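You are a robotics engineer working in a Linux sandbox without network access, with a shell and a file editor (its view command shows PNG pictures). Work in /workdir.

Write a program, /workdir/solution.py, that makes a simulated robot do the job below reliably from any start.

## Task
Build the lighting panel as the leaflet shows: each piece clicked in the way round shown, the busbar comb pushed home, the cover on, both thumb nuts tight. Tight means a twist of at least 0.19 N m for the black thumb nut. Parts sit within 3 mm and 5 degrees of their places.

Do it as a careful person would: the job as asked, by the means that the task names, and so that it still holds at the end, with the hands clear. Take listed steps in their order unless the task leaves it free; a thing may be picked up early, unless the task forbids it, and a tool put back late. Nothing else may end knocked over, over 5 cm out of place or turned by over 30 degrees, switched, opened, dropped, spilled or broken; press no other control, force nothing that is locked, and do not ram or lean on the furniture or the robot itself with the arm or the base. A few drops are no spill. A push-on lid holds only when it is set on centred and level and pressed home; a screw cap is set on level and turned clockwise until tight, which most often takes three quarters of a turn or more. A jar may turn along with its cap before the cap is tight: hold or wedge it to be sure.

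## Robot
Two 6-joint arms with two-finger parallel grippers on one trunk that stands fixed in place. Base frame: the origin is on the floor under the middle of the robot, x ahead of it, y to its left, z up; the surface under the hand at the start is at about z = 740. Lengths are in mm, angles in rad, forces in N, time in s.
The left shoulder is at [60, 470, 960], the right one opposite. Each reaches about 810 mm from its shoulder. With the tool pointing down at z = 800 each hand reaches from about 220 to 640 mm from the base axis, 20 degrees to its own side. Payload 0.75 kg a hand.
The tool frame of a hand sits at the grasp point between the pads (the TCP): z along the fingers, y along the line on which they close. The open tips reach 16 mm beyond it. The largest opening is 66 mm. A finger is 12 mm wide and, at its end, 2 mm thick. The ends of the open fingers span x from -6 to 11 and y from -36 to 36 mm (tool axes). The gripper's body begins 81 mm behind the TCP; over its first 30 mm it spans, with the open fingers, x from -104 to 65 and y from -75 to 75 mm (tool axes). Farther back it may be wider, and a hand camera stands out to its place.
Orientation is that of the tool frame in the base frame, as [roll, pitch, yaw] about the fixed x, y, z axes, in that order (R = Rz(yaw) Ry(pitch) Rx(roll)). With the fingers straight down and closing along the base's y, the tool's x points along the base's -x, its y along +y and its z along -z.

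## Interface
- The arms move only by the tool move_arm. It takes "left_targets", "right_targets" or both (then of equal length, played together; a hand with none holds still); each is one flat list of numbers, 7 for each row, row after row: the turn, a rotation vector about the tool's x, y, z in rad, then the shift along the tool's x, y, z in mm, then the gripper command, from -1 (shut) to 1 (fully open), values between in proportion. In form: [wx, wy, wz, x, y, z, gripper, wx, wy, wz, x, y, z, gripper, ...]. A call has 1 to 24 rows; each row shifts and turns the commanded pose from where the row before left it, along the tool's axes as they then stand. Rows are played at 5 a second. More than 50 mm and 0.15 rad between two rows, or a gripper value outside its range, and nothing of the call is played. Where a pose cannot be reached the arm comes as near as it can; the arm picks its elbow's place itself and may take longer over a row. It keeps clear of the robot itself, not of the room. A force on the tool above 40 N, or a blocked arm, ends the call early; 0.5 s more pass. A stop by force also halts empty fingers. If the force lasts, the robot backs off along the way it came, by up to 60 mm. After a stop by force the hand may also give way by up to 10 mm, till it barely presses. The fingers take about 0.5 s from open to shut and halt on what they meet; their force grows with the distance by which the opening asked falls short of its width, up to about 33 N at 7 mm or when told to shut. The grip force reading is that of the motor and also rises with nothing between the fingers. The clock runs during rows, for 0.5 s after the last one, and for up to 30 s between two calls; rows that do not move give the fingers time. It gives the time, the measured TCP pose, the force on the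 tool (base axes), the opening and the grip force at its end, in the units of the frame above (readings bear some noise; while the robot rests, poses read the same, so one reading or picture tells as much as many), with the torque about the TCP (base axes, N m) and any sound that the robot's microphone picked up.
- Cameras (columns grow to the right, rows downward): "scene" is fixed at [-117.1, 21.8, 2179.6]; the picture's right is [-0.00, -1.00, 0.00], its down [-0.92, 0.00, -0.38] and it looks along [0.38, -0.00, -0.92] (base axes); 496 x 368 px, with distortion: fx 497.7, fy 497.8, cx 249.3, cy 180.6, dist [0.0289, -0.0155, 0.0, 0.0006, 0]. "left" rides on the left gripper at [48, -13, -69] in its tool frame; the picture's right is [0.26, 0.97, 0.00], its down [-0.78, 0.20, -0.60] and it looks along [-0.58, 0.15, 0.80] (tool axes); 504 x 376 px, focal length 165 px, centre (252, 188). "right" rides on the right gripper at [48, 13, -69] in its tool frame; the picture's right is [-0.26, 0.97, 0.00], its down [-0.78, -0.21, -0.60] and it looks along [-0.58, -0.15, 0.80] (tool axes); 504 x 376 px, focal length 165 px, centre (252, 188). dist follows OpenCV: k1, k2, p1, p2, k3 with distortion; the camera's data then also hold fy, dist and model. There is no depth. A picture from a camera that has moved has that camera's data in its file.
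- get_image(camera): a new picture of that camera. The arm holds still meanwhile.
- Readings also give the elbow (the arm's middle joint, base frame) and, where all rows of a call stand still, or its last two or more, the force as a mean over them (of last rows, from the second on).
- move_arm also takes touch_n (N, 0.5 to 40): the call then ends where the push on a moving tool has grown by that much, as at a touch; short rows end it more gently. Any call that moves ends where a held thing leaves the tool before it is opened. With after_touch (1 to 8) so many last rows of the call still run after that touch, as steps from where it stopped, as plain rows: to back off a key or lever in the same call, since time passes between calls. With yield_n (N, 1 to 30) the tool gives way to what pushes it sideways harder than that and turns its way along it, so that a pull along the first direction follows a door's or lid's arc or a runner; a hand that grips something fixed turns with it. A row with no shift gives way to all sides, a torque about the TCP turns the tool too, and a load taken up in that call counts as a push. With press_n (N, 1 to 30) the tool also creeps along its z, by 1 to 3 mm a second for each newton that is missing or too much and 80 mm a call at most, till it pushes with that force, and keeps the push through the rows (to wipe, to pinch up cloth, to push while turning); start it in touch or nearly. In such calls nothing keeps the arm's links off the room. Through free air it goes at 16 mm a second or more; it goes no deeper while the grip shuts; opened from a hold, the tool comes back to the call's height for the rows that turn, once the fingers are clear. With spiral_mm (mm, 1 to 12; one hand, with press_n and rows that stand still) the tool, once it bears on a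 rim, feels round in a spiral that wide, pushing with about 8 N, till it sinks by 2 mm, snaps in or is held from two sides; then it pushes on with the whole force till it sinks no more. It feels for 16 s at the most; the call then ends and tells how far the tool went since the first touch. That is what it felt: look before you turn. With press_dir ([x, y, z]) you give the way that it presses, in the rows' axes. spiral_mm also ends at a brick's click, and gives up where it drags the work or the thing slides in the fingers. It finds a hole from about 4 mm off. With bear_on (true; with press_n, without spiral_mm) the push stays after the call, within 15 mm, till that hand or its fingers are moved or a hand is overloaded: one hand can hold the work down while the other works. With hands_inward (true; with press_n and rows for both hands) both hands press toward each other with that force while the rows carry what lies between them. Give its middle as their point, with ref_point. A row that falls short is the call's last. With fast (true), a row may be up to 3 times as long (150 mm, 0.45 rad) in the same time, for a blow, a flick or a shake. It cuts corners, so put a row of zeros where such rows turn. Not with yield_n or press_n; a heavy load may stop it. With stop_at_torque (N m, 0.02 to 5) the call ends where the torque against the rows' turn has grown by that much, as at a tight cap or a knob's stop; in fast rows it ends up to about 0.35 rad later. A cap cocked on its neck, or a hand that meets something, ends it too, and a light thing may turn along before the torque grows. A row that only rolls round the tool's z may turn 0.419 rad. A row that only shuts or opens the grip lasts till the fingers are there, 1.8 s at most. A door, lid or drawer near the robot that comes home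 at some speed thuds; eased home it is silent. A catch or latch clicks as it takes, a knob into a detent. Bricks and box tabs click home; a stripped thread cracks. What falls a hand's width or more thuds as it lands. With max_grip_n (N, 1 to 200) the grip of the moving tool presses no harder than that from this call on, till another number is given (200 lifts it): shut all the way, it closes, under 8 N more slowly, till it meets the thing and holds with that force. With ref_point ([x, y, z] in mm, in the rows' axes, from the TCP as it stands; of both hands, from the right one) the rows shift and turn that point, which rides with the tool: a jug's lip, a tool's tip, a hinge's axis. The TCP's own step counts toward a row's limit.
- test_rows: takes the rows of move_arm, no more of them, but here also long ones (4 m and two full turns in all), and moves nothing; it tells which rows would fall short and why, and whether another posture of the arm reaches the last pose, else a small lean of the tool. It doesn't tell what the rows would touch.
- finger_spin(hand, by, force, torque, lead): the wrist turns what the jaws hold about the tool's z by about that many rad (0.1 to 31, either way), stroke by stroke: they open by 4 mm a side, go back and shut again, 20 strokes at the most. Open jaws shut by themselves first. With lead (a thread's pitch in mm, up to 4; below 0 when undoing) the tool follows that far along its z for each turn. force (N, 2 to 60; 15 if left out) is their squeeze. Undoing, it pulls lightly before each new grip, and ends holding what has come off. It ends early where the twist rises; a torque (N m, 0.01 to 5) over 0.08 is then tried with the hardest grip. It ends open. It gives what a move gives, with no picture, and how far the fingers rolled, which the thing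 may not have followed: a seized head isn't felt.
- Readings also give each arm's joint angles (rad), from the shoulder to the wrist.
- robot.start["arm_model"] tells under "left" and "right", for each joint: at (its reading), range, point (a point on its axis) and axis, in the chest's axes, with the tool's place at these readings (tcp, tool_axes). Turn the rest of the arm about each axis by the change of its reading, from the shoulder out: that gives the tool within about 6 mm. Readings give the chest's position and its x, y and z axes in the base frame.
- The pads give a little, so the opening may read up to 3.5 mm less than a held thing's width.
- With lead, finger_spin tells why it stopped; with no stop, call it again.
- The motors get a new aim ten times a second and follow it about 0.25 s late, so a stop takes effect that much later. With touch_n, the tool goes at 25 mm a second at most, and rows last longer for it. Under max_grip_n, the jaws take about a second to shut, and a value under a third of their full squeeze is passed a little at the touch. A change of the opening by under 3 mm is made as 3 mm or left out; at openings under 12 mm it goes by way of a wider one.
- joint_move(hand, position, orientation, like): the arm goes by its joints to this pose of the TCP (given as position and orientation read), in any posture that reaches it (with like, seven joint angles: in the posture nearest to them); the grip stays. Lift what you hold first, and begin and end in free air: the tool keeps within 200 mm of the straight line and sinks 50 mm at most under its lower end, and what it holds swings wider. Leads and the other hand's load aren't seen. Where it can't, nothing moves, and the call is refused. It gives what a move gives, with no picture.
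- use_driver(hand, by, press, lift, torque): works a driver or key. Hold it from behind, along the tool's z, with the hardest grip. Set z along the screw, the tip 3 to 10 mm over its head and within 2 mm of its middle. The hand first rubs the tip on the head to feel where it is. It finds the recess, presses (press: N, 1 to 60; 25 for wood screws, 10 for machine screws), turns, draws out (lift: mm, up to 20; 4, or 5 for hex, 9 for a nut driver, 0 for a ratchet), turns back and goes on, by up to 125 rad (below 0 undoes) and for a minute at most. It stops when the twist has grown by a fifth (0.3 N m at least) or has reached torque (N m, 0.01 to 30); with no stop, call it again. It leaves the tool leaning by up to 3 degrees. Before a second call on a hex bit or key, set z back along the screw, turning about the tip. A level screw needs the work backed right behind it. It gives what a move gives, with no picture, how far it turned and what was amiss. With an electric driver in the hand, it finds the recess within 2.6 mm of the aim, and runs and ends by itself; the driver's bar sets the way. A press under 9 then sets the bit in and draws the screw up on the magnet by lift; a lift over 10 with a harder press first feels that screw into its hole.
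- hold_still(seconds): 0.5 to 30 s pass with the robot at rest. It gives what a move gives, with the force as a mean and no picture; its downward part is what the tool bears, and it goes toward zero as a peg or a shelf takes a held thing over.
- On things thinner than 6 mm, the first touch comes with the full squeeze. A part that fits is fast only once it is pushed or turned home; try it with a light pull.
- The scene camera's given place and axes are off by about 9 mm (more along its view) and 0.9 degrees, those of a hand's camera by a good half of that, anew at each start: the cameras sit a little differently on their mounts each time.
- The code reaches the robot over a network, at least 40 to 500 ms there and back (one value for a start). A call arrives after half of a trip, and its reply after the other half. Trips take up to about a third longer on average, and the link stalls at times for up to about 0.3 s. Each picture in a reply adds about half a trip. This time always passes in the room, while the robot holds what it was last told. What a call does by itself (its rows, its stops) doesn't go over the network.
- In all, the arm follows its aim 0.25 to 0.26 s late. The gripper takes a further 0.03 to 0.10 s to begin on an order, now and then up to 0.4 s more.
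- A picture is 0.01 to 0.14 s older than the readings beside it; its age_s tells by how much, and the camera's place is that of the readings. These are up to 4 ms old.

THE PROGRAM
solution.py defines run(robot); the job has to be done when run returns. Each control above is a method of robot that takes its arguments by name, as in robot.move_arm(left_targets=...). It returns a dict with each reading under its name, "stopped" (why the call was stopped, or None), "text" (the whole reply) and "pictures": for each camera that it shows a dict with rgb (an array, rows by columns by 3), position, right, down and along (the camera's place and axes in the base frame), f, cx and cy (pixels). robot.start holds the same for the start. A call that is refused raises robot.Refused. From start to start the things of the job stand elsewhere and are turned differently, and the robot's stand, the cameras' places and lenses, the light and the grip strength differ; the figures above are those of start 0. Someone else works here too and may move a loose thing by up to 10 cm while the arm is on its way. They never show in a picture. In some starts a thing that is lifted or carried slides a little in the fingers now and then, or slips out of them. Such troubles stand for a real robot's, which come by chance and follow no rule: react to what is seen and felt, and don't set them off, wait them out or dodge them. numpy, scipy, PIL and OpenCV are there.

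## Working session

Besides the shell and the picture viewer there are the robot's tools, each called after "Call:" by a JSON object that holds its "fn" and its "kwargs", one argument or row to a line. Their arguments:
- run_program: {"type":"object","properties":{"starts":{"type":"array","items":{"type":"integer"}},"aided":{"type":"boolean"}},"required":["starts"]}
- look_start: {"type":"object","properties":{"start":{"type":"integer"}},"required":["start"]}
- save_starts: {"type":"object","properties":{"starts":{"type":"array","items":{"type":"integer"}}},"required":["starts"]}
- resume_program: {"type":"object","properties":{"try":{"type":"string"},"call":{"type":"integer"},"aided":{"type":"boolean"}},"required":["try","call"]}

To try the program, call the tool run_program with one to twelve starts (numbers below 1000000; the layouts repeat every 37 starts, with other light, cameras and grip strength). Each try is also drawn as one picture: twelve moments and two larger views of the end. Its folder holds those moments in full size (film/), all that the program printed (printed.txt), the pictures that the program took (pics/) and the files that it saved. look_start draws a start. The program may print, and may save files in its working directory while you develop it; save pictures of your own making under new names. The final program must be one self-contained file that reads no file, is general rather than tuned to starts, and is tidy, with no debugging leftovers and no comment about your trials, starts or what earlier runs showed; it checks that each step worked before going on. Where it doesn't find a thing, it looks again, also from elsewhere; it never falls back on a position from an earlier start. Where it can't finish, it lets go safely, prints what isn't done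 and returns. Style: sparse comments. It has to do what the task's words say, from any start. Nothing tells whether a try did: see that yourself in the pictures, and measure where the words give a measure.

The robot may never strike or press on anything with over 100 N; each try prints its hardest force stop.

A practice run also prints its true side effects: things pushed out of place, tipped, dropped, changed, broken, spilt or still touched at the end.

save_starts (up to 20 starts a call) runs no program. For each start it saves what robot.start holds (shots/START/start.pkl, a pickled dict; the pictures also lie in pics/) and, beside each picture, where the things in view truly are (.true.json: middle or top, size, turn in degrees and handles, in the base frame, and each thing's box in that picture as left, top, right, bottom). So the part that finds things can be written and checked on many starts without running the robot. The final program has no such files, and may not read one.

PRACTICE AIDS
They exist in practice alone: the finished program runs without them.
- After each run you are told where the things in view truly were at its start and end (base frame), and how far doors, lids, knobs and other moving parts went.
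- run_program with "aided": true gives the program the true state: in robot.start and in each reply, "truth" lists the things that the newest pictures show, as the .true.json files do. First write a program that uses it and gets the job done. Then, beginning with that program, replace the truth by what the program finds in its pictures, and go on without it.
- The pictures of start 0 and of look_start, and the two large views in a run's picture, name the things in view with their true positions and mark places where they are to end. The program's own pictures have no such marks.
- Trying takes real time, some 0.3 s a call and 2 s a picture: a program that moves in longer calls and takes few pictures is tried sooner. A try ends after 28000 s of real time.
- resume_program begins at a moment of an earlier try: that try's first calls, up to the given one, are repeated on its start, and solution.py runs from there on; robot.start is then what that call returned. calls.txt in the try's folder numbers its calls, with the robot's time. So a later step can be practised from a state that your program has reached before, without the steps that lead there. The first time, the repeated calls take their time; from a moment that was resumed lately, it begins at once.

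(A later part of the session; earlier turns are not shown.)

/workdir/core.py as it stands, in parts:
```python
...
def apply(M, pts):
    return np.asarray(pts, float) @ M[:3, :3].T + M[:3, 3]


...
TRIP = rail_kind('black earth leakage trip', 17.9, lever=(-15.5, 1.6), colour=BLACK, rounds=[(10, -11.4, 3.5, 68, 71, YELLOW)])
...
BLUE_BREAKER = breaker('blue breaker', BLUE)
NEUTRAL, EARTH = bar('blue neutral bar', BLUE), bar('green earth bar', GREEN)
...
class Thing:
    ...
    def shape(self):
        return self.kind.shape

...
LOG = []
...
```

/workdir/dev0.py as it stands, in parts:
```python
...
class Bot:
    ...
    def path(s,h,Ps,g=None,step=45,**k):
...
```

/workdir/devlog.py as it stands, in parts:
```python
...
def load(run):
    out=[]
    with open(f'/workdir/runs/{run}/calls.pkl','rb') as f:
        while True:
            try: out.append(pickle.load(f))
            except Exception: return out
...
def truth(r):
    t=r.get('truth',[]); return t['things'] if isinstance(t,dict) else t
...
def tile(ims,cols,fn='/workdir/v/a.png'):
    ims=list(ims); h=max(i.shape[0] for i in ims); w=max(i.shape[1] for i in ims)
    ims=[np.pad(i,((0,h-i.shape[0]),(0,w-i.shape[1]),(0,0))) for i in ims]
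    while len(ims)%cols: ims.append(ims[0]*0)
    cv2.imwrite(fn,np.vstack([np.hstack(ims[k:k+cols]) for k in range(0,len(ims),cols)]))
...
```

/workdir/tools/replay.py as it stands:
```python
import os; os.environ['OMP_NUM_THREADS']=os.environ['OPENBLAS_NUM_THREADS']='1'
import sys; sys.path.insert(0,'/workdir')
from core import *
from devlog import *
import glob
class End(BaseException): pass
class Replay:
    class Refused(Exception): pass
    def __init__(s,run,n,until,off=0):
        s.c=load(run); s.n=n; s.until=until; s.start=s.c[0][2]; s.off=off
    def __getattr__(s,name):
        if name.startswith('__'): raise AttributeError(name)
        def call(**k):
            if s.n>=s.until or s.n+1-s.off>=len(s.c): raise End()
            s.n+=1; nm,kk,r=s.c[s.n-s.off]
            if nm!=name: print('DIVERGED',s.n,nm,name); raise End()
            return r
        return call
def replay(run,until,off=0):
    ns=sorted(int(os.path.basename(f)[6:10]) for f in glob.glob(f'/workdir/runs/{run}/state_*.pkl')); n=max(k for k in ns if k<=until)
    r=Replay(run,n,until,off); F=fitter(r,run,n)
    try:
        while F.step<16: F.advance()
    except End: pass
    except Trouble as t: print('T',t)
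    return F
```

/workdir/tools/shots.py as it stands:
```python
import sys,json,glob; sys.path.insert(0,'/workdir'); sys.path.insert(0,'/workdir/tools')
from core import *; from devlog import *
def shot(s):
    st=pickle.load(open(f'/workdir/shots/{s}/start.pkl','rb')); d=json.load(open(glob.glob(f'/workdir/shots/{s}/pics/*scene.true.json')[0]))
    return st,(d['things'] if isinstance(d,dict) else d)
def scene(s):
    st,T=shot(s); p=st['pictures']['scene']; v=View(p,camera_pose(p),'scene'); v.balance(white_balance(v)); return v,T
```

```bash
cd /workdir && cat > /tmp/a.py <<'E'
import sys; sys.path.insert(0,'/workdir/tools')
from replay import *
c=load('046_start5')
for i in range(48,75):
    t=[x for x in truth(c[i][2]) if x['name']==NEUTRAL.name]
    if t: print(i,c[i][0],t[0])
tile([cv2.imread(f'runs/046_start5/views/{i:03d}.jpg') for i in (2,3)],2)
F=replay('046_start5',58); b=F.bench
for p,s,w in LOG: print(apply(p,NEUTRAL.shape.centre),p[2,:3],round(s,2),np.array(w))
E
python /tmp/a.py 2>&1 | cut -c1-300 | tail -60
```

```text
48 get_image {'name': 'blue neutral bar', 'centre': [635.0, 128.0, 771.0], 'size': [90.0, 16.0, 26.0], 'yaw': -173.0, 'tilt': 90, 'foot_top_z': [763.0, 780.0]}
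49 move_arm {'name': 'blue neutral bar', 'centre': [627.0, 132.0, 748.0], 'size': [90.0, 16.0, 26.0], 'yaw': -179.0, 'tilt': 90, 'foot_top_z': [740.0, 756.0]}
50 move_arm {'name': 'blue neutral bar', 'centre': [627.0, 132.0, 748.0], 'size': [90.0, 16.0, 26.0], 'yaw': -179.0, 'tilt': 90, 'foot_top_z': [740.0, 756.0]}
51 move_arm {'name': 'blue neutral bar', 'centre': [627.0, 132.0, 748.0], 'size': [90.0, 16.0, 26.0], 'yaw': -179.0, 'tilt': 90, 'foot_top_z': [740.0, 756.0]}
52 joint_move {'name': 'blue neutral bar', 'centre': [627.0, 132.0, 748.0], 'size': [90.0, 16.0, 26.0], 'yaw': -179.0, 'tilt': 90, 'foot_top_z': [740.0, 756.0]}
53 move_arm {'name': 'blue neutral bar', 'centre': [627.0, 132.0, 748.0], 'size': [90.0, 16.0, 26.0], 'yaw': -179.0, 'tilt': 90, 'foot_top_z': [740.0, 756.0]}
54 get_image {'name': 'blue neutral bar', 'centre': [627.0, 132.0, 748.0], 'size': [90.0, 16.0, 26.0], 'yaw': -179.0, 'tilt': 90, 'foot_top_z': [740.0, 756.0]}
55 move_arm {'name': 'blue neutral bar', 'centre': [627.0, 132.0, 748.0], 'size': [90.0, 16.0, 26.0], 'yaw': -179.0, 'tilt': 90, 'foot_top_z': [740.0, 756.0]}
56 get_image {'name': 'blue neutral bar', 'centre': [627.0, 132.0, 748.0], 'size': [90.0, 16.0, 26.0], 'yaw': -179.0, 'tilt': 90, 'foot_top_z': [740.0, 756.0]}
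57 move_arm {'name': 'blue neutral bar', 'centre': [627.0, 132.0, 748.0], 'size': [90.0, 16.0, 26.0], 'yaw': -179.0, 'tilt': 90, 'foot_top_z': [740.0, 756.0]}
58 get_image {'name': 'blue neutral bar', 'centre': [627.0, 132.0, 748.0], 'size': [90.0, 16.0, 26.0], 'yaw': -179.0, 'tilt': 90, 'foot_top_z': [740.0, 756.0]}
59 move_arm {'name': 'blue neutral bar', 'centre': [627.0, 132.0, 748.0], 'size': [90.0, 16.0, 26.0], 'yaw': -179.0, 'tilt': 90, 'foot_top_z': [740.0, 756.0]}
60 move_arm {'name': 'blue neutral bar', 'centre': [627.0, 132.0, 748.0], 'size': [90.0, 16.0, 26.0], 'yaw': -179.0, 'tilt': 90, 'foot_top_z': [740.0, 756.0]}
61 get_image {'name': 'blue neutral bar', 'centre': [627.0, 132.0, 748.0], 'size': [90.0, 16.0, 26.0], 'yaw': -179.0, 'tilt': 90, 'foot_top_z': [740.0, 756.0]}
62 move_arm {'name': 'blue neutral bar', 'centre': [627.0, 132.0, 748.0], 'size': [90.0, 16.0, 26.0], 'yaw': -179.0, 'tilt': 90, 'foot_top_z': [740.0, 756.0]}
63 move_arm {'name': 'blue neutral bar', 'centre': [627.0, 132.0, 748.0], 'size': [90.0, 16.0, 26.0], 'yaw': -179.0, 'tilt': 90, 'foot_top_z': [740.0, 756.0]}
64 move_arm {'name': 'blue neutral bar', 'centre': [627.0, 132.0, 748.0], 'size': [90.0, 16.0, 26.0], 'yaw': -179.0, 'tilt': 90, 'foot_top_z': [740.0, 756.0]}
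65 move_arm {'name': 'blue neutral bar', 'centre': [627.0, 132.0, 748.0], 'size': [90.0, 16.0, 26.0], 'yaw': -179.0, 'tilt': 90, 'foot_top_z': [740.0, 756.0]}
66 move_arm {'name': 'blue neutral bar', 'centre': [627.0, 131.0, 748.0], 'size': [90.0, 16.0, 26.0], 'yaw': -179.0, 'tilt': 90, 'foot_top_z': [740.0, 756.0]}
67 move_arm {'name': 'blue neutral bar', 'centre': [627.0, 258.0, 748.0], 'size': [90.0, 16.0, 26.0], 'yaw': -179.0, 'tilt': 90, 'foot_top_z': [740.0, 756.0]}
68 move_arm {'name': 'blue neutral bar', 'centre': [627.0, 258.0, 748.0], 'size': [90.0, 16.0, 26.0], 'yaw': -179.0, 'tilt': 90, 'foot_top_z': [740.0, 756.0]}
69 move_arm {'name': 'blue neutral bar', 'centre': [627.0, 258.0, 748.0], 'size': [90.0, 16.0, 26.0], 'yaw': -179.0, 'tilt': 90, 'foot_top_z': [740.0, 756.0]}
70 move_arm {'name': 'blue neutral bar', 'centre': [627.0, 258.0, 748.0], 'size': [90.0, 16.0, 26.0], 'yaw': -179.0, 'tilt': 90, 'foot_top_z': [740.0, 756.0]}
71 get_image {'name': 'blue neutral bar', 'centre': [627.0, 258.0, 748.0], 'size': [90.0, 16.0, 26.0], 'yaw': -179.0, 'tilt': 90, 'foot_top_z': [740.0, 756.0]}
72 move_arm {'name': 'blue neutral bar', 'centre': [627.0, 258.0, 748.0], 'size': [90.0, 16.0, 26.0], 'yaw': -179.0, 'tilt': 90, 'foot_top_z': [740.0, 756.0]}
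73 get_image {'name': 'blue neutral bar', 'centre': [627.0, 258.0, 748.0], 'size': [90.0, 16.0, 26.0], 'yaw': -179.0, 'tilt': 90, 'foot_top_z': [740.0, 756.0]}
74 move_arm {'name': 'blue neutral bar', 'centre': [627.0, 258.0, 748.0], 'size': [90.0, 16.0, 26.0], 'yaw': -179.0, 'tilt': 90, 'foot_top_z': [740.0, 756.0]}
  takeL passR passL fitL 237 cost 10.98 call 38 tilt 30.0 room 28.61
   look 0.51 [2488.6    0.7    0.6    1. ] [ 0.4  1.  -0.9  0.   0.1 -0.3] inf
   in [ 0.4  0.1  0.   0.2  0.  -0. ] width 25.1 26.0
   held 0.55 0.54 0.55 [7.2 7.1 9.6] [ 0.7  0.3 -0.5  0.   0.9 -0.3] 25.1 inf
  passR passL fitL 343 cost 9.61 call 48 tilt 52.96 room 59.11
49: the blue neutral bar slipped.
   forget blue neutral bar [633.5 134.3 811.9]
  drag inf call 58
[632.37 135.54 746.25] [-0.01  0.99 -0.11] 0.47 [3260.51    0.61    0.57    1.  ]
[632.43 136.57 746.03] [-0.    1.   -0.01] 0.49 [3372.32    0.63    0.59    1.  ]
[632.06 133.31 748.34] [-0.    0.9  -0.44] 0.4 [2662.2     0.56    0.47    1.  ]
[632.76 128.24 745.13] [ 0.    1.   -0.05] 0.57 [1951.53    0.49    0.38    1.  ]
[632.14 132.79 749.17] [ 0.    0.74 -0.67] 0.33 [2074.03    0.49    0.36    1.  ]
[632.39 136.88 746.14] [-0.01  1.    0.03] 0.5 [3337.75    0.63    0.58    1.  ]
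[632.76 128.29 745.16] [ 0.    1.   -0.05] 0.57 [1951.2     0.49    0.38    1.  ]
[631.64 131.47 747.46] [ 0.    0.74 -0.67] 0.53 [2058.49    0.49    0.45    1.  ]
[632.74 128.59 741.11] [ 0.    0.46 -0.89] 0.54 [2301.5     0.61    0.6     1.  ]
[632.76 128.25 745.16] [ 0.    1.   -0.05] 0.56 [1952.96    0.49    0.38    1.  ]
[632.69 132.17 741.09] [-0.   -0.06 -1.  ] 0.71 [2367.72    0.62    0.58    1.  ]
[632.77 130.9  740.71] [-0.   -0.1  -0.99] 0.73 [2425.4     0.63    0.62    1.  ]
[632.77 130.9  740.71] [ 0.    0.1  -0.99] 0.73 [2425.4     0.63    0.62    1.  ]
[632.43 136.92 746.16] [-0.    1.    0.03] 0.49 [3335.29    0.62    0.58    1.  ]
[632.43 136.57 746.03] [-0.    1.   -0.01] 0.49 [3372.32    0.63    0.59    1.  ]
[632.76 128.24 745.13] [ 0.    1.   -0.05] 0.57 [1951.53    0.49    0.38    1.  ]
[632.77 130.9  740.71] [-0.   -0.1  -0.99] 0.73 [2425.4     0.63    0.62    1.  ]
[632.77 130.9  740.71] [ 0.    0.1  -0.99] 0.73 [2425.4     0.63    0.62    1.  ]
[632.44 136.55 746.02] [-0.01  1.   -0.01] 0.49 [3361.93    0.63    0.59    1.  ]
[632.76 128.26 745.15] [ 0.    1.   -0.05] 0.57 [1946.76    0.49    0.38    1.  ]
[632.44 136.59 746.05] [-0.    1.   -0.01] 0.49 [3370.3     0.63    0.59    1.  ]
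[632.76 130.9  740.71] [ 0.    0.1  -0.99] 0.73 [2423.91    0.63    0.62    1.  ]
```

View /workdir/v/a.png

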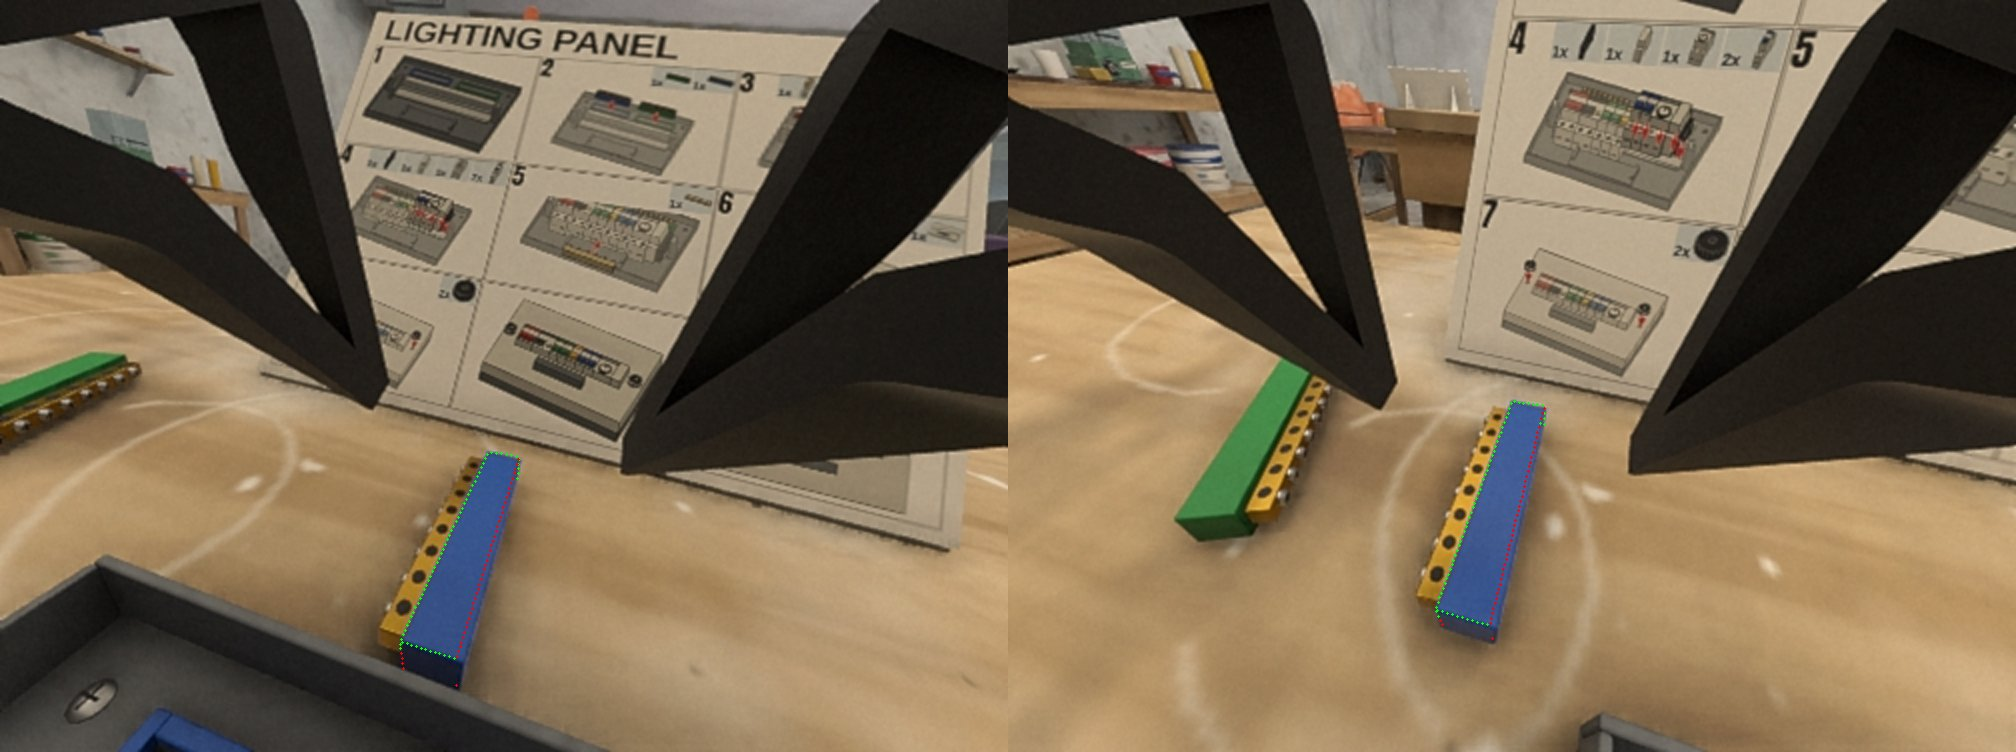

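```bash
cd /workdir && grep -v "^   " runs/046_start29/log.txt | cut -c1-160 | tail -75
```

```text
 == step 3 black earth leakage trip call 262 view 26 cpu 55
  takeL setL takeL fitL 11 cost 5.36 call 262 tilt 20.0 room 55.06
  setL takeL fitL 258 cost 4.84 call 270 tilt 70.09 room 36.3
  takeL fitL 40 cost 0.09 call 279 tilt 0.0 room 69.48
  fitL 258 cost 0.09 call 288 tilt 0.24 room 85.48
 == step 4 green breaker call 307 view 33 cpu 59
  takeL fitL 60 cost 2.25 call 307 tilt 40.0 room 32.92
  fitL 272 cost 1.43 call 316 tilt 40.17 room 65.82
 == step 5 green breaker call 329 view 37 cpu 61
  takeL fitL 60 cost 2.46 call 329 tilt 40.0 room 28.38
  fitL 272 cost 1.43 call 339 tilt 40.01 room 65.28
 == step 6 yellow breaker call 352 view 41 cpu 62
  takeR setR takeL fitL 44 cost 3.95 call 352 tilt 0.0 room 57.51
  setR takeL fitL 272 cost 3.92 call 362 tilt 0.56 room 78.41
  takeL fitL 46 cost 0.45 call 370 tilt 0.0 room 37.3
  fitL 272 cost 0.41 call 381 tilt 1.04 room 81.96
 == step 7 blue breaker call 397 view 48 cpu 65
  takeL fitL 48 cost 0.81 call 397 tilt 10.0 room 19.17
  fitL 272 cost 1.04 call 406 tilt 31.15 room 59.22
515: the blue breaker did not go in.
  fitL 272 cost 4.03 call 515 tilt 30.87 room 59.69
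627: the blue breaker did not go in.
  setL takeL fitL 272 cost 3.83 call 627 tilt 30.74 room 95.69
  takeL fitL 46 cost 0.39 call 635 tilt 0.0 room 64.64
638: the blue breaker is not as it was.
  takeR setR takeL fitL 46 cost 3.74 call 638 tilt 0.0 room 53.23
  setR takeL fitL 272 cost 3.71 call 650 tilt 0.34 room 72.14
  takeL fitL 50 cost 0.5 call 658 tilt 10.0 room 58.32
  fitL 272 cost 0.49 call 668 tilt 8.77 room 83.69
 == step 8 blue breaker call 682 view 68 cpu 76
  takeL setL takeL fitL 25 cost 5.49 call 682 tilt 40.0 room 74.31
  setL takeL fitL 272 cost 4.35 call 691 tilt 49.67 room 45.65
  takeL fitL 46 cost 0.41 call 700 tilt 0.0 room 64.4
  fitL 272 cost 0.39 call 711 tilt 0.69 room 59.43
 == step 9 grey time switch call 728 view 75 cpu 78
  takeR setR takeR setR takeL fitL 212 cost 10.21 call 728 tilt 15.0 room 24.7
  setR takeR setR takeL fitL 258 cost 8.09 call 738 tilt 14.94 room 47.97
  takeR setR takeL fitL 18 cost 4.88 call 746 tilt 40.0 room 51.47
  fitR 258 cost 2.43 call 755 tilt 50.1 room 19.26
 == step 10 white blanking piece call 775 view 82 cpu 82
  takeR setR takeR fitR 195 cost 9.41 call 775 tilt 30.0 room 56.41
  setR takeR fitR 212 cost 6.81 call 785 tilt 29.61 room 58.1
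  takeR fitR 31 cost 3.2 call 796 tilt 50.0 room 45.79
  fitR 212 cost 1.68 call 806 tilt 40.23 room 27.68
 == step 11 black end stop call 825 view 89 cpu 84
  takeR passL setL takeR fitR 35 cost 12.49 call 825 tilt 40.0 room 33.07
  passL setL takeR fitR 157 cost 10.82 call 833 tilt 64.66 room 58.33
  setL takeR fitR 320 cost 5.99 call 846 tilt 0.1 room 63.82
  takeR fitR 52 cost 2.81 call 854 tilt 40.0 room 70.79
  fitR 320 cost 1.87 call 862 tilt 39.71 room 32.45
 == step 12 busbar comb call 879 view 99 cpu 87
  takeL fitL 29 cost 1.0 call 879 tilt 0.0 room 46.37
  fitL 210 cost 0.48 call 889 tilt 0.92 room 64.14
 == step 13 white panel cover call 919 view 105 cpu 90
  drag inf call 919
  takeL fitL 22 cost 0.43 call 932 tilt 0.0 room 22.2
  fitL 44 cost 0.13 call 939 tilt 0.59 room 81.21
 == step 14 black thumb nut call 954 view 111 cpu 94
  takeR setR takeL fitL 157 cost 4.5 call 954 tilt 5.0 room 74.34
  setR takeL fitL 260 cost 3.88 call 964 tilt 5.5 room 45.29
  takeL fitL 151 cost 0.6 call 972 tilt 0.0 room 63.92
  fitL 260 cost 0.06 call 982 tilt 0.15 room 80.14
 == step 15 black thumb nut call 1274 view 119 cpu 99
1274: found no way to bring the black thumb nut.
1274: found no way to bring the black thumb nut.
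1274: found no way to bring the black thumb nut.
FAILED  recent call last):
. File "solution.py", line 13, in run
.   F.advance(); save(F.bench,'_%d'%F.step); nv=dump_views(nv)
.   ~~~~~~~~~^^
. File "/workdir/core.py", line 2417, in advance
.   raise Trouble('the %s could not be fitted' % kind.name)
core.Trouble: the black thumb nut could not be fitted

step 15 call 1274 cpu 122 wall 1340 MB 461
```

```bash
cd /workdir && cat tools/plan2.py; cat tools/plan6.py; grep -v "^   " runs/046_start21/log.txt | grep -v "^  [a-z]*[LR] " | cut -c1-160 | tail -40
```

```text
from shots import *
from multiprocessing import Pool
import collections
GR={}
def layout(s):
    st,T=shot(s); b=restore('023_start0',105); b.lid=None; b.floor=TABLE
    for a in b.arms.values(): a.offset=np.zeros(6); a.root=a.shoulder
    xy,b.leaflet=pickle.load(open('/workdir/lay2.pkl','rb'))[s%37]; b.survey.x[18:]=*xy,-np.pi/2; b.loose=[]
    for t in T:
        if t['name'] not in KINDS: continue
        k=KINDS[t['name']]; R=rot(Z*t['yaw']*DEG)
        if t['tilt']: R=R@(rot(X*np.pi/2)@np.eye(3) if k in(NEUTRAL,EARTH) else np.array([[0,0,1],[0,-1,0],[1,0,0.]]))
        b.loose.append(Thing(k,k.resting(R,np.array(t['centre']))))
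    b.open_up()
    return b
def job(s):
    b=layout(s); out=[]; t0=time.time()
    for kind,at in STEPS:
        g=GR[kind]=GR.get(kind) or Grasps(kind,b.arms.values())
        p=min([Plan(b,th,g,b.survey.base@frame(p=at if kind is not COMB else (0,-60,14))) for th in b.loose if th.kind is kind],key=lambda p:p.cost); m=p.moves; th=p.thing
        if m:
            M=m[-1][3]@g.pose[m[-1][2]]; a=m[-1][1]; t=gap(th.pose,m[0][3])
            out.append(('~%.0f/%.0f'%(abs(t[5])/DEG,norm(t[3:5])/DEG) if kind is not NUT and norm(t)>.01 else '')+''.join(w[0].upper() if a.side>0 else w[0] for w,a,_,_ in m)+'%.0f'%(np.arccos(min(1,-M[2,2]))/DEG)+('!' if a.room(M)<12 else ''))
        else: out.append('NONE%d(%d%d)'%(len(out),np.isfinite(p.first.min()),np.isfinite(p.seated.min())))
        b.loose.remove(th); b.fitted.append(kind)
        if kind is COVER: b.lid=frame(p=at)
        else: b.panel=b.panel.plus(kind.shape,at)
    print(s,b.survey.x[18:20].round().astype(int),' '.join(o for o in out if ALL or 'NONE' in o or '~' in o or len(o)>9),'%.0fs'%(time.time()-t0),flush=True)
ALL=len(sys.argv)>1
if __name__=='__main__':
    with Pool(2) as p: p.map(job,list(map(int,sys.argv[1:])) or range(37),1)
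from plan2 import *
for a in sys.argv[1:]:
    s,i=map(int,a.split(':')); b=layout(s)
    for kind,at in STEPS[:i]:
        th=min([t for t in b.loose if t.kind is kind],key=lambda t:min(norm(a.root-t.middle) for a in b.arms.values())); b.loose.remove(th); b.fitted.append(kind)
        if kind is COVER: b.lid=frame(p=at)
        else: b.panel=b.panel.plus(kind.shape,at)
    kind,at=STEPS[i]; g=GR[kind]=GR.get(kind) or Grasps(kind,b.arms.values()); th=[t for t in b.loose if t.kind is kind][0]
    for _ in range(3):
        t0=time.time(); p=Plan(b,th,g,b.survey.base@frame(p=at)); c=p.first.min()
        if c<3: print(a,'ok',round(c,1),round(p.cost,1)); break
        d=p.dragging()
        if not d: print(a,c,'none'); break
        arm,M,sh=d; print(a,round(c,1),th.middle.round(),arm.hand,'tilt %.0f room %.0f'%(np.arccos(-M[2,2])/DEG,arm.room(M)),(apply(M,TIP)-th.middle).round(),sh.round(),'%.1fs'%(time.time()-t0)); th.pose=shifted(th.pose,sh)
  16 things, shift [-2.99 -0.67  0.13], bad []
 == step 0 blue neutral bar call 39 view 0 cpu 27
 == step 1 green earth bar call 96 view 8 cpu 30
 == step 2 red main switch call 149 view 16 cpu 32
160: the red main switch slipped.
 == step 3 black earth leakage trip call 220 view 27 cpu 46
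256: the left arm was stopped: stopped in row 3 (left hand): the force on the tool passed its limit at 40 N (the readings are from after the stop); the commande
 == step 4 green breaker call 288 view 39 cpu 52
 == step 5 green breaker call 310 view 43 cpu 54
 == step 6 yellow breaker call 338 view 47 cpu 55
 == step 7 blue breaker call 381 view 54 cpu 58
 == step 8 blue breaker call 415 view 58 cpu 60
 == step 9 grey time switch call 434 view 62 cpu 61
470: the grey time switch is not as it was.
 == step 10 white blanking piece call 524 view 74 cpu 83
 == step 11 black end stop call 549 view 78 cpu 85
 == step 12 busbar comb call 583 view 83 cpu 86
 == step 13 white panel cover call 622 view 89 cpu 89
 == step 14 black thumb nut call 647 view 94 cpu 94
 == step 15 black thumb nut call 986 view 102 cpu 102
step 16 call 1346 cpu 106 wall 1248 MB 462
```

```bash
cd /workdir && awk '/== step 7/,/== step 8/' runs/046_start29/log.txt | cut -c1-150 | sed -n 1,62p
```

```text
 == step 7 blue breaker call 397 view 48 cpu 65
  takeL fitL 48 cost 0.81 call 397 tilt 10.0 room 19.17
   look 0.48 [1528.1    0.7    0.6    1. ] [-0.5 -0.3 -1.1  0.1  0.1 -0.2] 1598.44
   in [-0.3 -1.  -0.3 -0.4 -0.5  0.1] width 44.2 45.0
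   held 0.3 0.31 0.39 [6.7 6.  6.1] [-0.9 11.2  0.3 20.6  1.9 -2. ] 44.2 1598.44
  fitL 272 cost 1.04 call 406 tilt 31.15 room 59.22
   held 0.43 0.43 0.43 [6.  2.9 6.2] [ 0.1 -0.   0.5 -0.5  0.   0.5] 44.2 1598.44
   panel 0.52 [-0.2 -0.1 -0.1  0.1  0.   0.1] miss [10.1  3.5 21.4  0.  -0.7  0.4]
   hover [ 2.5  0.  10. ] [ 1.5  0.2  9.7 -0.4  0.3  0.2]
   held 0.45 0.46 0.45 [6.5 3.2 6.1] [ 0.  -0.2 -0.3 -0.3 -0.2 -0.3] 44.2 1598.44
   panel 0.53 [-0.3  0.1 -0.3  0.1  0.2  0.1] miss [ 2.1  0.6  9.6 -0.   0.1 -0.1]
   hover [0.  0.  7.8] [ 0.7  0.5  8.2  0.1 -0.1 -0.4]
   nudged [-0.8 -0.6  2.8  0.5 -0.2 -0.3]
   bear 1.5 [ 0.   0.  -2.2] [-0.3 -0.3 -0.1  0.2 -0.2 -0.3] [-2.3 -0.5  4.3]
   bear 8 [-0.3 -0.3 -0.1] [-1.3 -0.  -1.4  0.3  0.3 -0.7] [ 2.6 -7.2  4.8]
   bear 15 [-1.  -0.  -1.4] [-1.3  0.  -3.3  0.4  0.3 -0.7] [ 4.4 -9.2 13.2]
   bear 20 [-1.   0.  -3.3] [-1.5  0.2 -3.5  0.5  0.3 -1. ] [ 0.3 -7.1 18.3]
   bear 24 [-1.   0.2 -3.5] [-1.6  0.  -3.7  0.4  0.4 -1.1] [ 0.4 -7.1 23.3]
   bear 28 [-1.   0.  -3.7] [-1.5 -0.1 -3.8  0.3  0.3 -1.1] [ 2.9 -8.  26.6]
   bear 32 [-1.  -0.1 -3.8] [-1.5 -0.1 -3.6  0.3  0.2 -1. ] [ 2.8 -8.8 27.9]
   hover [0.  1.  7.8] [ 0.3  3.2  9.8 -0.2  0.1  0.3]
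   nudged [-0.3  1.8  3.3  0.5 -0.3  0.6]
   bear 1.5 [ 0.8  1.  -1.7] [-0.9 -0.4 -2.6 -0.2  0.2 -0.4] [-3.5  0.   1.4]
   bear 1.5 [ 0.8  1.  -7.6] [-0.5  0.1 -3.4 -0.3  0.1 -0.2] [-5.8  2.9  7.8]
   bear 8 [-0.5  0.1 -3.4] [-0.6  0.2 -3.5 -0.2  0.1 -0.3] [-0.8 -4.  10.4]
   bear 15 [-0.6  0.2 -3.5] [-0.8  0.3 -3.6 -0.1  0.1 -0.3] [ 0.6 -5.  17.4]
   bear 20 [-0.8  0.3 -3.6] [-1.   0.3 -3.7 -0.1  0.2 -0.5] [ 2.2 -5.2 20.2]
   bear 24 [-1.   0.3 -3.7] [-1.3  0.3 -3.8  0.   0.3 -0.5] [ 1.1 -6.7 23. ]
   bear 28 [-1.   0.3 -3.8] [-1.4  0.2 -3.9  0.1  0.3 -0.8] [ 1.8 -7.6 25.1]
   bear 32 [-1.   0.2 -3.9] [-1.5  0.4 -4.1  0.2  0.3 -0.8] [ 1.7 -6.3 31.3]
   hover [0.  1.  8.8] [ 0.2  0.   8.6 -0.3  0.2 -0.5]
   held 0.47 0.47 0.47 [5.9 2.9 6. ] [-0.1  0.3  0.6  0.4  0.1  0.2] 44.2 1598.44
   panel 0.52 [-0.4 -0.1 -0.3  0.1  0.2  0.1] miss [-0.6 -0.   9.3 -0.4  0.5 -0.4]
   hover [ 0.  -1.5  7.8] [ 0.  -1.4  7.3 -0.2  0.6  0.2]
   nudged [ 0.7 -0.3  3.9  0.9 -0.2  0.4]
   bear 1.5 [ 1.5 -1.1 -1.1] [-0.9 -0.7  0.   0.   0.2 -0.2] [-3.2  1.5  3.5]
   bear 1.5 [ 1.5 -1.1 -5. ] [-1.  -0.5 -3.2 -0.1  0.2 -0. ] [-2.8  1.9  5.6]
   bear 1.5 [ 1.5 -1.1 -8.2] [-0.7 -0.1 -3.3 -0.1  0.   0.1] [-3.4  1.5  7.7]
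   bear 8 [-0.7 -0.1 -3.3] [-1.  -0.2 -3.2 -0.1 -0.  -0.2] [-0.5 -3.7  9.3]
   bear 15 [-1.  -0.2 -3.2] [-1.4 -0.2 -3.4  0.   0.2 -0.4] [-1.8 -4.4 14.3]
   bear 20 [-1.  -0.2 -3.4] [-1.6 -0.  -3.5  0.1  0.3 -0.4] [ 0.4 -4.7 21. ]
   bear 24 [-1.  -0.  -3.5] [-1.7  0.2 -3.5  0.1  0.3 -0.4] [ 1.5 -6.8 24.8]
   bear 28 [-1.   0.2 -3.5] [-1.8 -0.1 -3.4  0.1  0.3 -0.6] [-2.  -5.3 24.5]
   bear 32 [-1.  -0.1 -3.4] [-2.   0.  -3.5  0.2  0.4 -0.8] [ 4.6 -9.6 30.2]
   hover [ 0.  -1.5  7.8] [ 0.6 -1.3  8.2  0.1  0.1 -0.1]
   nudged [ 2.5 -0.5  4.8  1.1 -0.8  0. ]
   bear 1.5 [ 1.5 -1.9 -0.2] [-1.2 -1.2  1.2  0.   0.3 -0.2] [-1.2  0.   2. ]
   bear 1.5 [ 1.5 -1.9 -3.8] [-1.3 -0.3 -2.5 -0.   0.4 -0.1] [ 0.1 -1.6  2. ]
   bear 1.5 [ 1.5 -1.9 -7.5] [-0.8 -0.2 -3.2 -0.   0.1  0.1] [-1.4  1.3  7.6]
   bear 8 [-0.8 -0.2 -3.2] [-1.3 -0.3 -3.2 -0.   0.2 -0.1] [-0.6 -3.9  9. ]
   bear 15 [-1.  -0.3 -3.2] [-1.4 -0.1 -3.3  0.1  0.3 -0.4] [-1.9 -4.  14.6]
   bear 20 [-1.  -0.1 -3.3] [-1.6  0.1 -3.4  0.2  0.3 -0.6] [ 3.8 -5.4 20.1]
   bear 24 [-1.   0.1 -3.4] [-1.7  0.1 -3.5  0.2  0.3 -0.6] [ 0.1 -5.2 22.5]
   bear 28 [-1.   0.1 -3.5] [-1.8 -0.1 -3.5  0.1  0.5 -0.8] [-1.3 -4.2 26.7]
   bear 32 [-1.  -0.1 -3.5] [-1.9  0.1 -3.6  0.2  0.5 -1.1] [ 0.7 -6.5 32.5]
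   hover [ 0.  -1.5  8.8] [-0.  -1.2  9.   0.1  0.2  0. ]
   held 0.47 0.46 0.47 [6.  3.1 6.2] [-0.   0.1 -0.2 -0.   0.1  0.2] 44.2 1598.44
   panel 0.53 [-0.2 -0.  -0.2  0.1  0.2  0.1] miss [-0.1 -1.4  8.7  0.   0.3  0.3]
   hover [ 0.  -1.5  7.8] [-0.1 -1.4  8.7  0.   0.3  0.3]
   nudged [ 1.6 -0.1  4.3  1.2 -0.5  0.9]
   bear 1.5 [ 1.5 -2.7 -0.7] [-1.2 -1.   0.2  0.2  0.4  0. ] [-2.2 -0.2  1.8]
   bear 1.5 [ 1.5 -2.7 -4.8] [-1.2 -0.5 -3.4  0.   0.4  0.2] [-1.5 -1.7  5.3]
```

```bash
cd /workdir && awk '/== step 3/,/== step 4/' runs/046_start21/log.txt | cut -c1-190 | sed -n 1,50p
```

```text
 == step 3 black earth leakage trip call 220 view 27 cpu 46
  takeL setL takeL fitL 5 cost 5.96 call 220 tilt 0.0 room 24.52
   look 0.66 [7502.8    0.9    0.8    1. ] [-1.2  1.5 -2.5  0.2 -0.1  0.1] 341.0
   in [-0.2 -0.3 -0.5 -0.1 -0.3  0.4] width 44.5 45.0
   held 0.56 0.56 0.56 [7.6 6.7 7.2] [ 0.4  0.2 -0.1  0.  -0.2  0.1] 44.5 754.11
  setL takeL fitL 258 cost 5.19 call 228 tilt 0.1 room 82.22
   held 0.45 0.44 0.45 [7.6 5.8 7.2] [-0.1 -0.2 -0.1  0.2 -0.2  0. ] 44.5 1244.43
   down 1 [ 0.2 -0.2  0.7 -0.3 -0.3  0.4] [0.2 0.5 5.2]
  takeL fitL 24 cost 2.0 call 236 tilt 50.0 room 67.76
   look 0.6 [4406.1    0.7    0.5    1. ] [-1.1  0.6 -0.9  0.2  0.1  0.2] 2069.07
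   in [ 0.3  0.  -0.   0.1  0.2  0.6] width 44.5 45.0
   held 0.28 0.28 0.28 [3.4 1.6 7.4] [-0.4  0.4 -2.9  2.5 -1.4  0.6] 44.5 2069.07
  fitL 258 cost 1.41 call 244 tilt 42.87 room 34.41
   held 0.11 0.26 0.26 [4.2 0.9 7.8] [-1.   6.2 14.8 27.8 -0.1  0.1] 44.5 2069.07
   panel 0.39 [-0.7  1.1 -1.6  0.1  0.4 -0. ] miss [11.  -6.8 47.6  1.  26.  -2.7]
   hover [ 2.5  0.  10. ] [ 26.8 -18.4   9.    1.2  -3.9  -6.1]
   held 0.01 0.06 0.67 [8.5 5.  7. ] [ 2.4  8.7 18.8 92.4 -9.8 -2.4] 45.0 2069.07
   panel 0.59 [-1.7  1.5  0.2  0.2 -0.6  0.1] miss [-21.9 -10.2  63.5   4.7  88.9  -7.6]
256: the left arm was stopped: stopped in row 3 (left hand): the force on the tool passed its limit at 40 N (the readings are from after the stop); the commanded pose is now the measured one
  setL takeL fitL 258 cost 6.24 call 258 tilt 77.73 room 35.83
   held 0.49 0.49 0.49 [ 2.5 -3.7  6.8] [-0.8 -1.  -1.  -2.5  2.   0.8] 44.5 2069.07
   down 1 [-0.5  0.4  0.6 -0.   0.1 -0.1] [-5.8 -1.   2.4]
  takeL fitL 40 cost 0.09 call 265 tilt 0.0 room 90.25
   look 0.51 [3597.3    0.7    0.5    1. ] [ 0.2 -0.6  0.6  0.1 -0.2 -0.3] 2069.07
   in [ 0.4 -0.3  0.2 -0.  -0.1  0. ] width 44.5 45.0
   held 0.3 0.3 0.3 [6.5 3.1 8.3] [ 0.2  0.3  0.2 -0.3 -0.  -0.2] 44.5 2069.07
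  fitL 258 cost 0.07 call 272 tilt 0.34 room 81.67
   held 0.49 0.49 0.49 [6.1 3.2 8.3] [-0.1 -0.1 -0.1 -0.   0.  -0. ] 44.5 2069.07
   panel 0.54 [-0.5  1.2 -0.2 -0.2  0.   0.1] miss [14.  -1.2 19.2  0.   0.3 -0.3]
   hover [ 2.5  0.  10. ] [ 2.2  0.2 10.  -0.2  0.2  0. ]
   held 0.55 0.55 0.55 [6.1 3.2 6.4] [ 0.  -0.  -0.   0.1  0.   0.1] 44.5 2069.07
   panel 0.51 [-0.3  1.3 -0.2 -0.1  0.2  0.1] miss [ 2.4 -0.   9.9 -0.1  0.3  0.1]
   hover [0.  0.  7.8] [ 0.5  0.1  8.3 -0.   0.2  0.2]
   nudged [ 0.1  1.   3.5  0.5 -0.4  0.2]
   bear 1.5 [ 0.   0.  -1.5] [-0.5 -0.4  0.8  0.1 -0.  -0.1] [-2.5  1.2  6. ]
   bear 8 [-0.5 -0.4  0.8] [-0.7 -0.5  0.7  0.1 -0.  -0. ] [ 2.8 -7.7  9.4]
   bear 15 [-0.7 -0.5  0.7] [-0.7 -0.4  0.5  0.1 -0.  -0. ] [ 0.4 -4.4 15.1]
   bear 20 [-0.7 -0.4  0.5] [-0.8 -0.4  0.3  0.1 -0.  -0. ] [ 3.3 -7.5 20.2]
   bear 24 [-0.8 -0.4  0.3] [-0.2 -0.1 -0.6  0.1 -0.  -0.1] [ 2.2 -7.8 22.7]
 == step 4 green breaker call 288 view 39 cpu 52
```

```bash
cd /workdir && cat > /tmp/a.py <<'E'
import sys; sys.path.insert(0,'/workdir/tools')
from replay import *
r=lambda run,i: cv2.resize(cv2.imread(f'runs/{run}/views/{i:03d}.jpg'),None,fx=.66,fy=.66,interpolation=cv2.INTER_AREA)
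tile([r('046_start21',i) for i in (31,32,33)]+[r('046_start29',i) for i in (48,49,50)],3)
for run,a,b,k in (('046_start21',240,258,TRIP),('046_start29',403,412,BLUE_BREAKER)):
  c=load(run)
  for i in range(a,b):
    t=[x for x in truth(c[i][2]) if x['name']==k.name]
    print(i,c[i][0],[(x['centre'],x['yaw'],x['tilt']) for x in t],np.round(c[i][2].get('left_position',[0])))
E
python /tmp/a.py 2>&1 | cut -c1-300 | tail -60
```

```text
240 move_arm [([570.0, 431.0, 758.0], -125.0, 90)] [560. 405. 763.]
241 move_arm [([570.0, 431.0, 758.0], -125.0, 90)] [558. 406. 762.]
242 move_arm [([569.0, 431.0, 758.0], 78.0, 90)] [557. 406. 762.]
243 move_arm [([567.0, 432.0, 759.0], 4.0, 90)] [556. 406. 786.]
244 get_image [([567.0, 432.0, 759.0], 4.0, 90)] [0]
245 move_arm [([464.0, 224.0, 927.0], -70.0, 22)] [466. 191. 944.]
246 move_arm [([418.0, 167.0, 834.0], -90.0, 56)] [416. 131. 829.]
247 get_image [([418.0, 167.0, 834.0], -90.0, 56)] [0]
248 move_arm [([416.0, 160.0, 815.0], -93.0, 77)] [412. 133. 810.]
249 move_arm [([413.0, 161.0, 810.0], -117.0, 87)] [409. 136. 803.]
250 move_arm [([412.0, 162.0, 809.0], -154.0, 89)] [407. 138. 801.]
251 move_arm [([410.0, 162.0, 810.0], -160.0, 89)] [405. 139. 802.]
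252 move_arm [([409.0, 162.0, 811.0], -157.0, 89)] [404. 139. 803.]
253 get_image [([409.0, 162.0, 811.0], -157.0, 89)] [0]
254 move_arm [([417.0, 168.0, 803.0], -92.0, 5)] [410. 162. 813.]
255 move_arm [([417.0, 167.0, 811.0], -92.0, 5)] [410. 163. 822.]
256 move_arm [([419.0, 167.0, 811.0], -93.0, 6)] [411. 163. 822.]
257 move_arm [([416.0, 168.0, 833.0], -93.0, 6)] [408. 164. 844.]
403 move_arm [([436.0, -15.0, 778.0], -84.0, 0), ([516.0, -154.0, 778.0], -93.0, 0)] [435. -18. 800.]
404 move_arm [([436.0, -15.0, 779.0], -83.0, 0), ([516.0, -154.0, 778.0], -93.0, 0)] [435. -18. 799.]
405 move_arm [([435.0, -14.0, 803.0], -84.0, 1), ([516.0, -154.0, 778.0], -93.0, 0)] [434. -17. 824.]
406 get_image [([435.0, -14.0, 803.0], -84.0, 1), ([516.0, -154.0, 778.0], -93.0, 0)] [0]
407 move_arm [([479.0, 129.0, 809.0], -88.0, 21), ([516.0, -154.0, 778.0], -93.0, 0)] [474. 136. 824.]
408 get_image [([479.0, 129.0, 809.0], -88.0, 21), ([516.0, -154.0, 778.0], -93.0, 0)] [0]
409 move_arm [([478.0, 136.0, 800.0], -89.0, 20), ([516.0, -154.0, 778.0], -93.0, 0)] [473. 143. 815.]
410 move_arm [([476.0, 137.0, 797.0], -88.0, 20), ([516.0, -154.0, 778.0], -93.0, 0)] [472. 145. 812.]
411 move_arm [([475.0, 137.0, 796.0], -88.0, 20), ([516.0, -154.0, 778.0], -93.0, 0)] [471. 144. 812.]
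```

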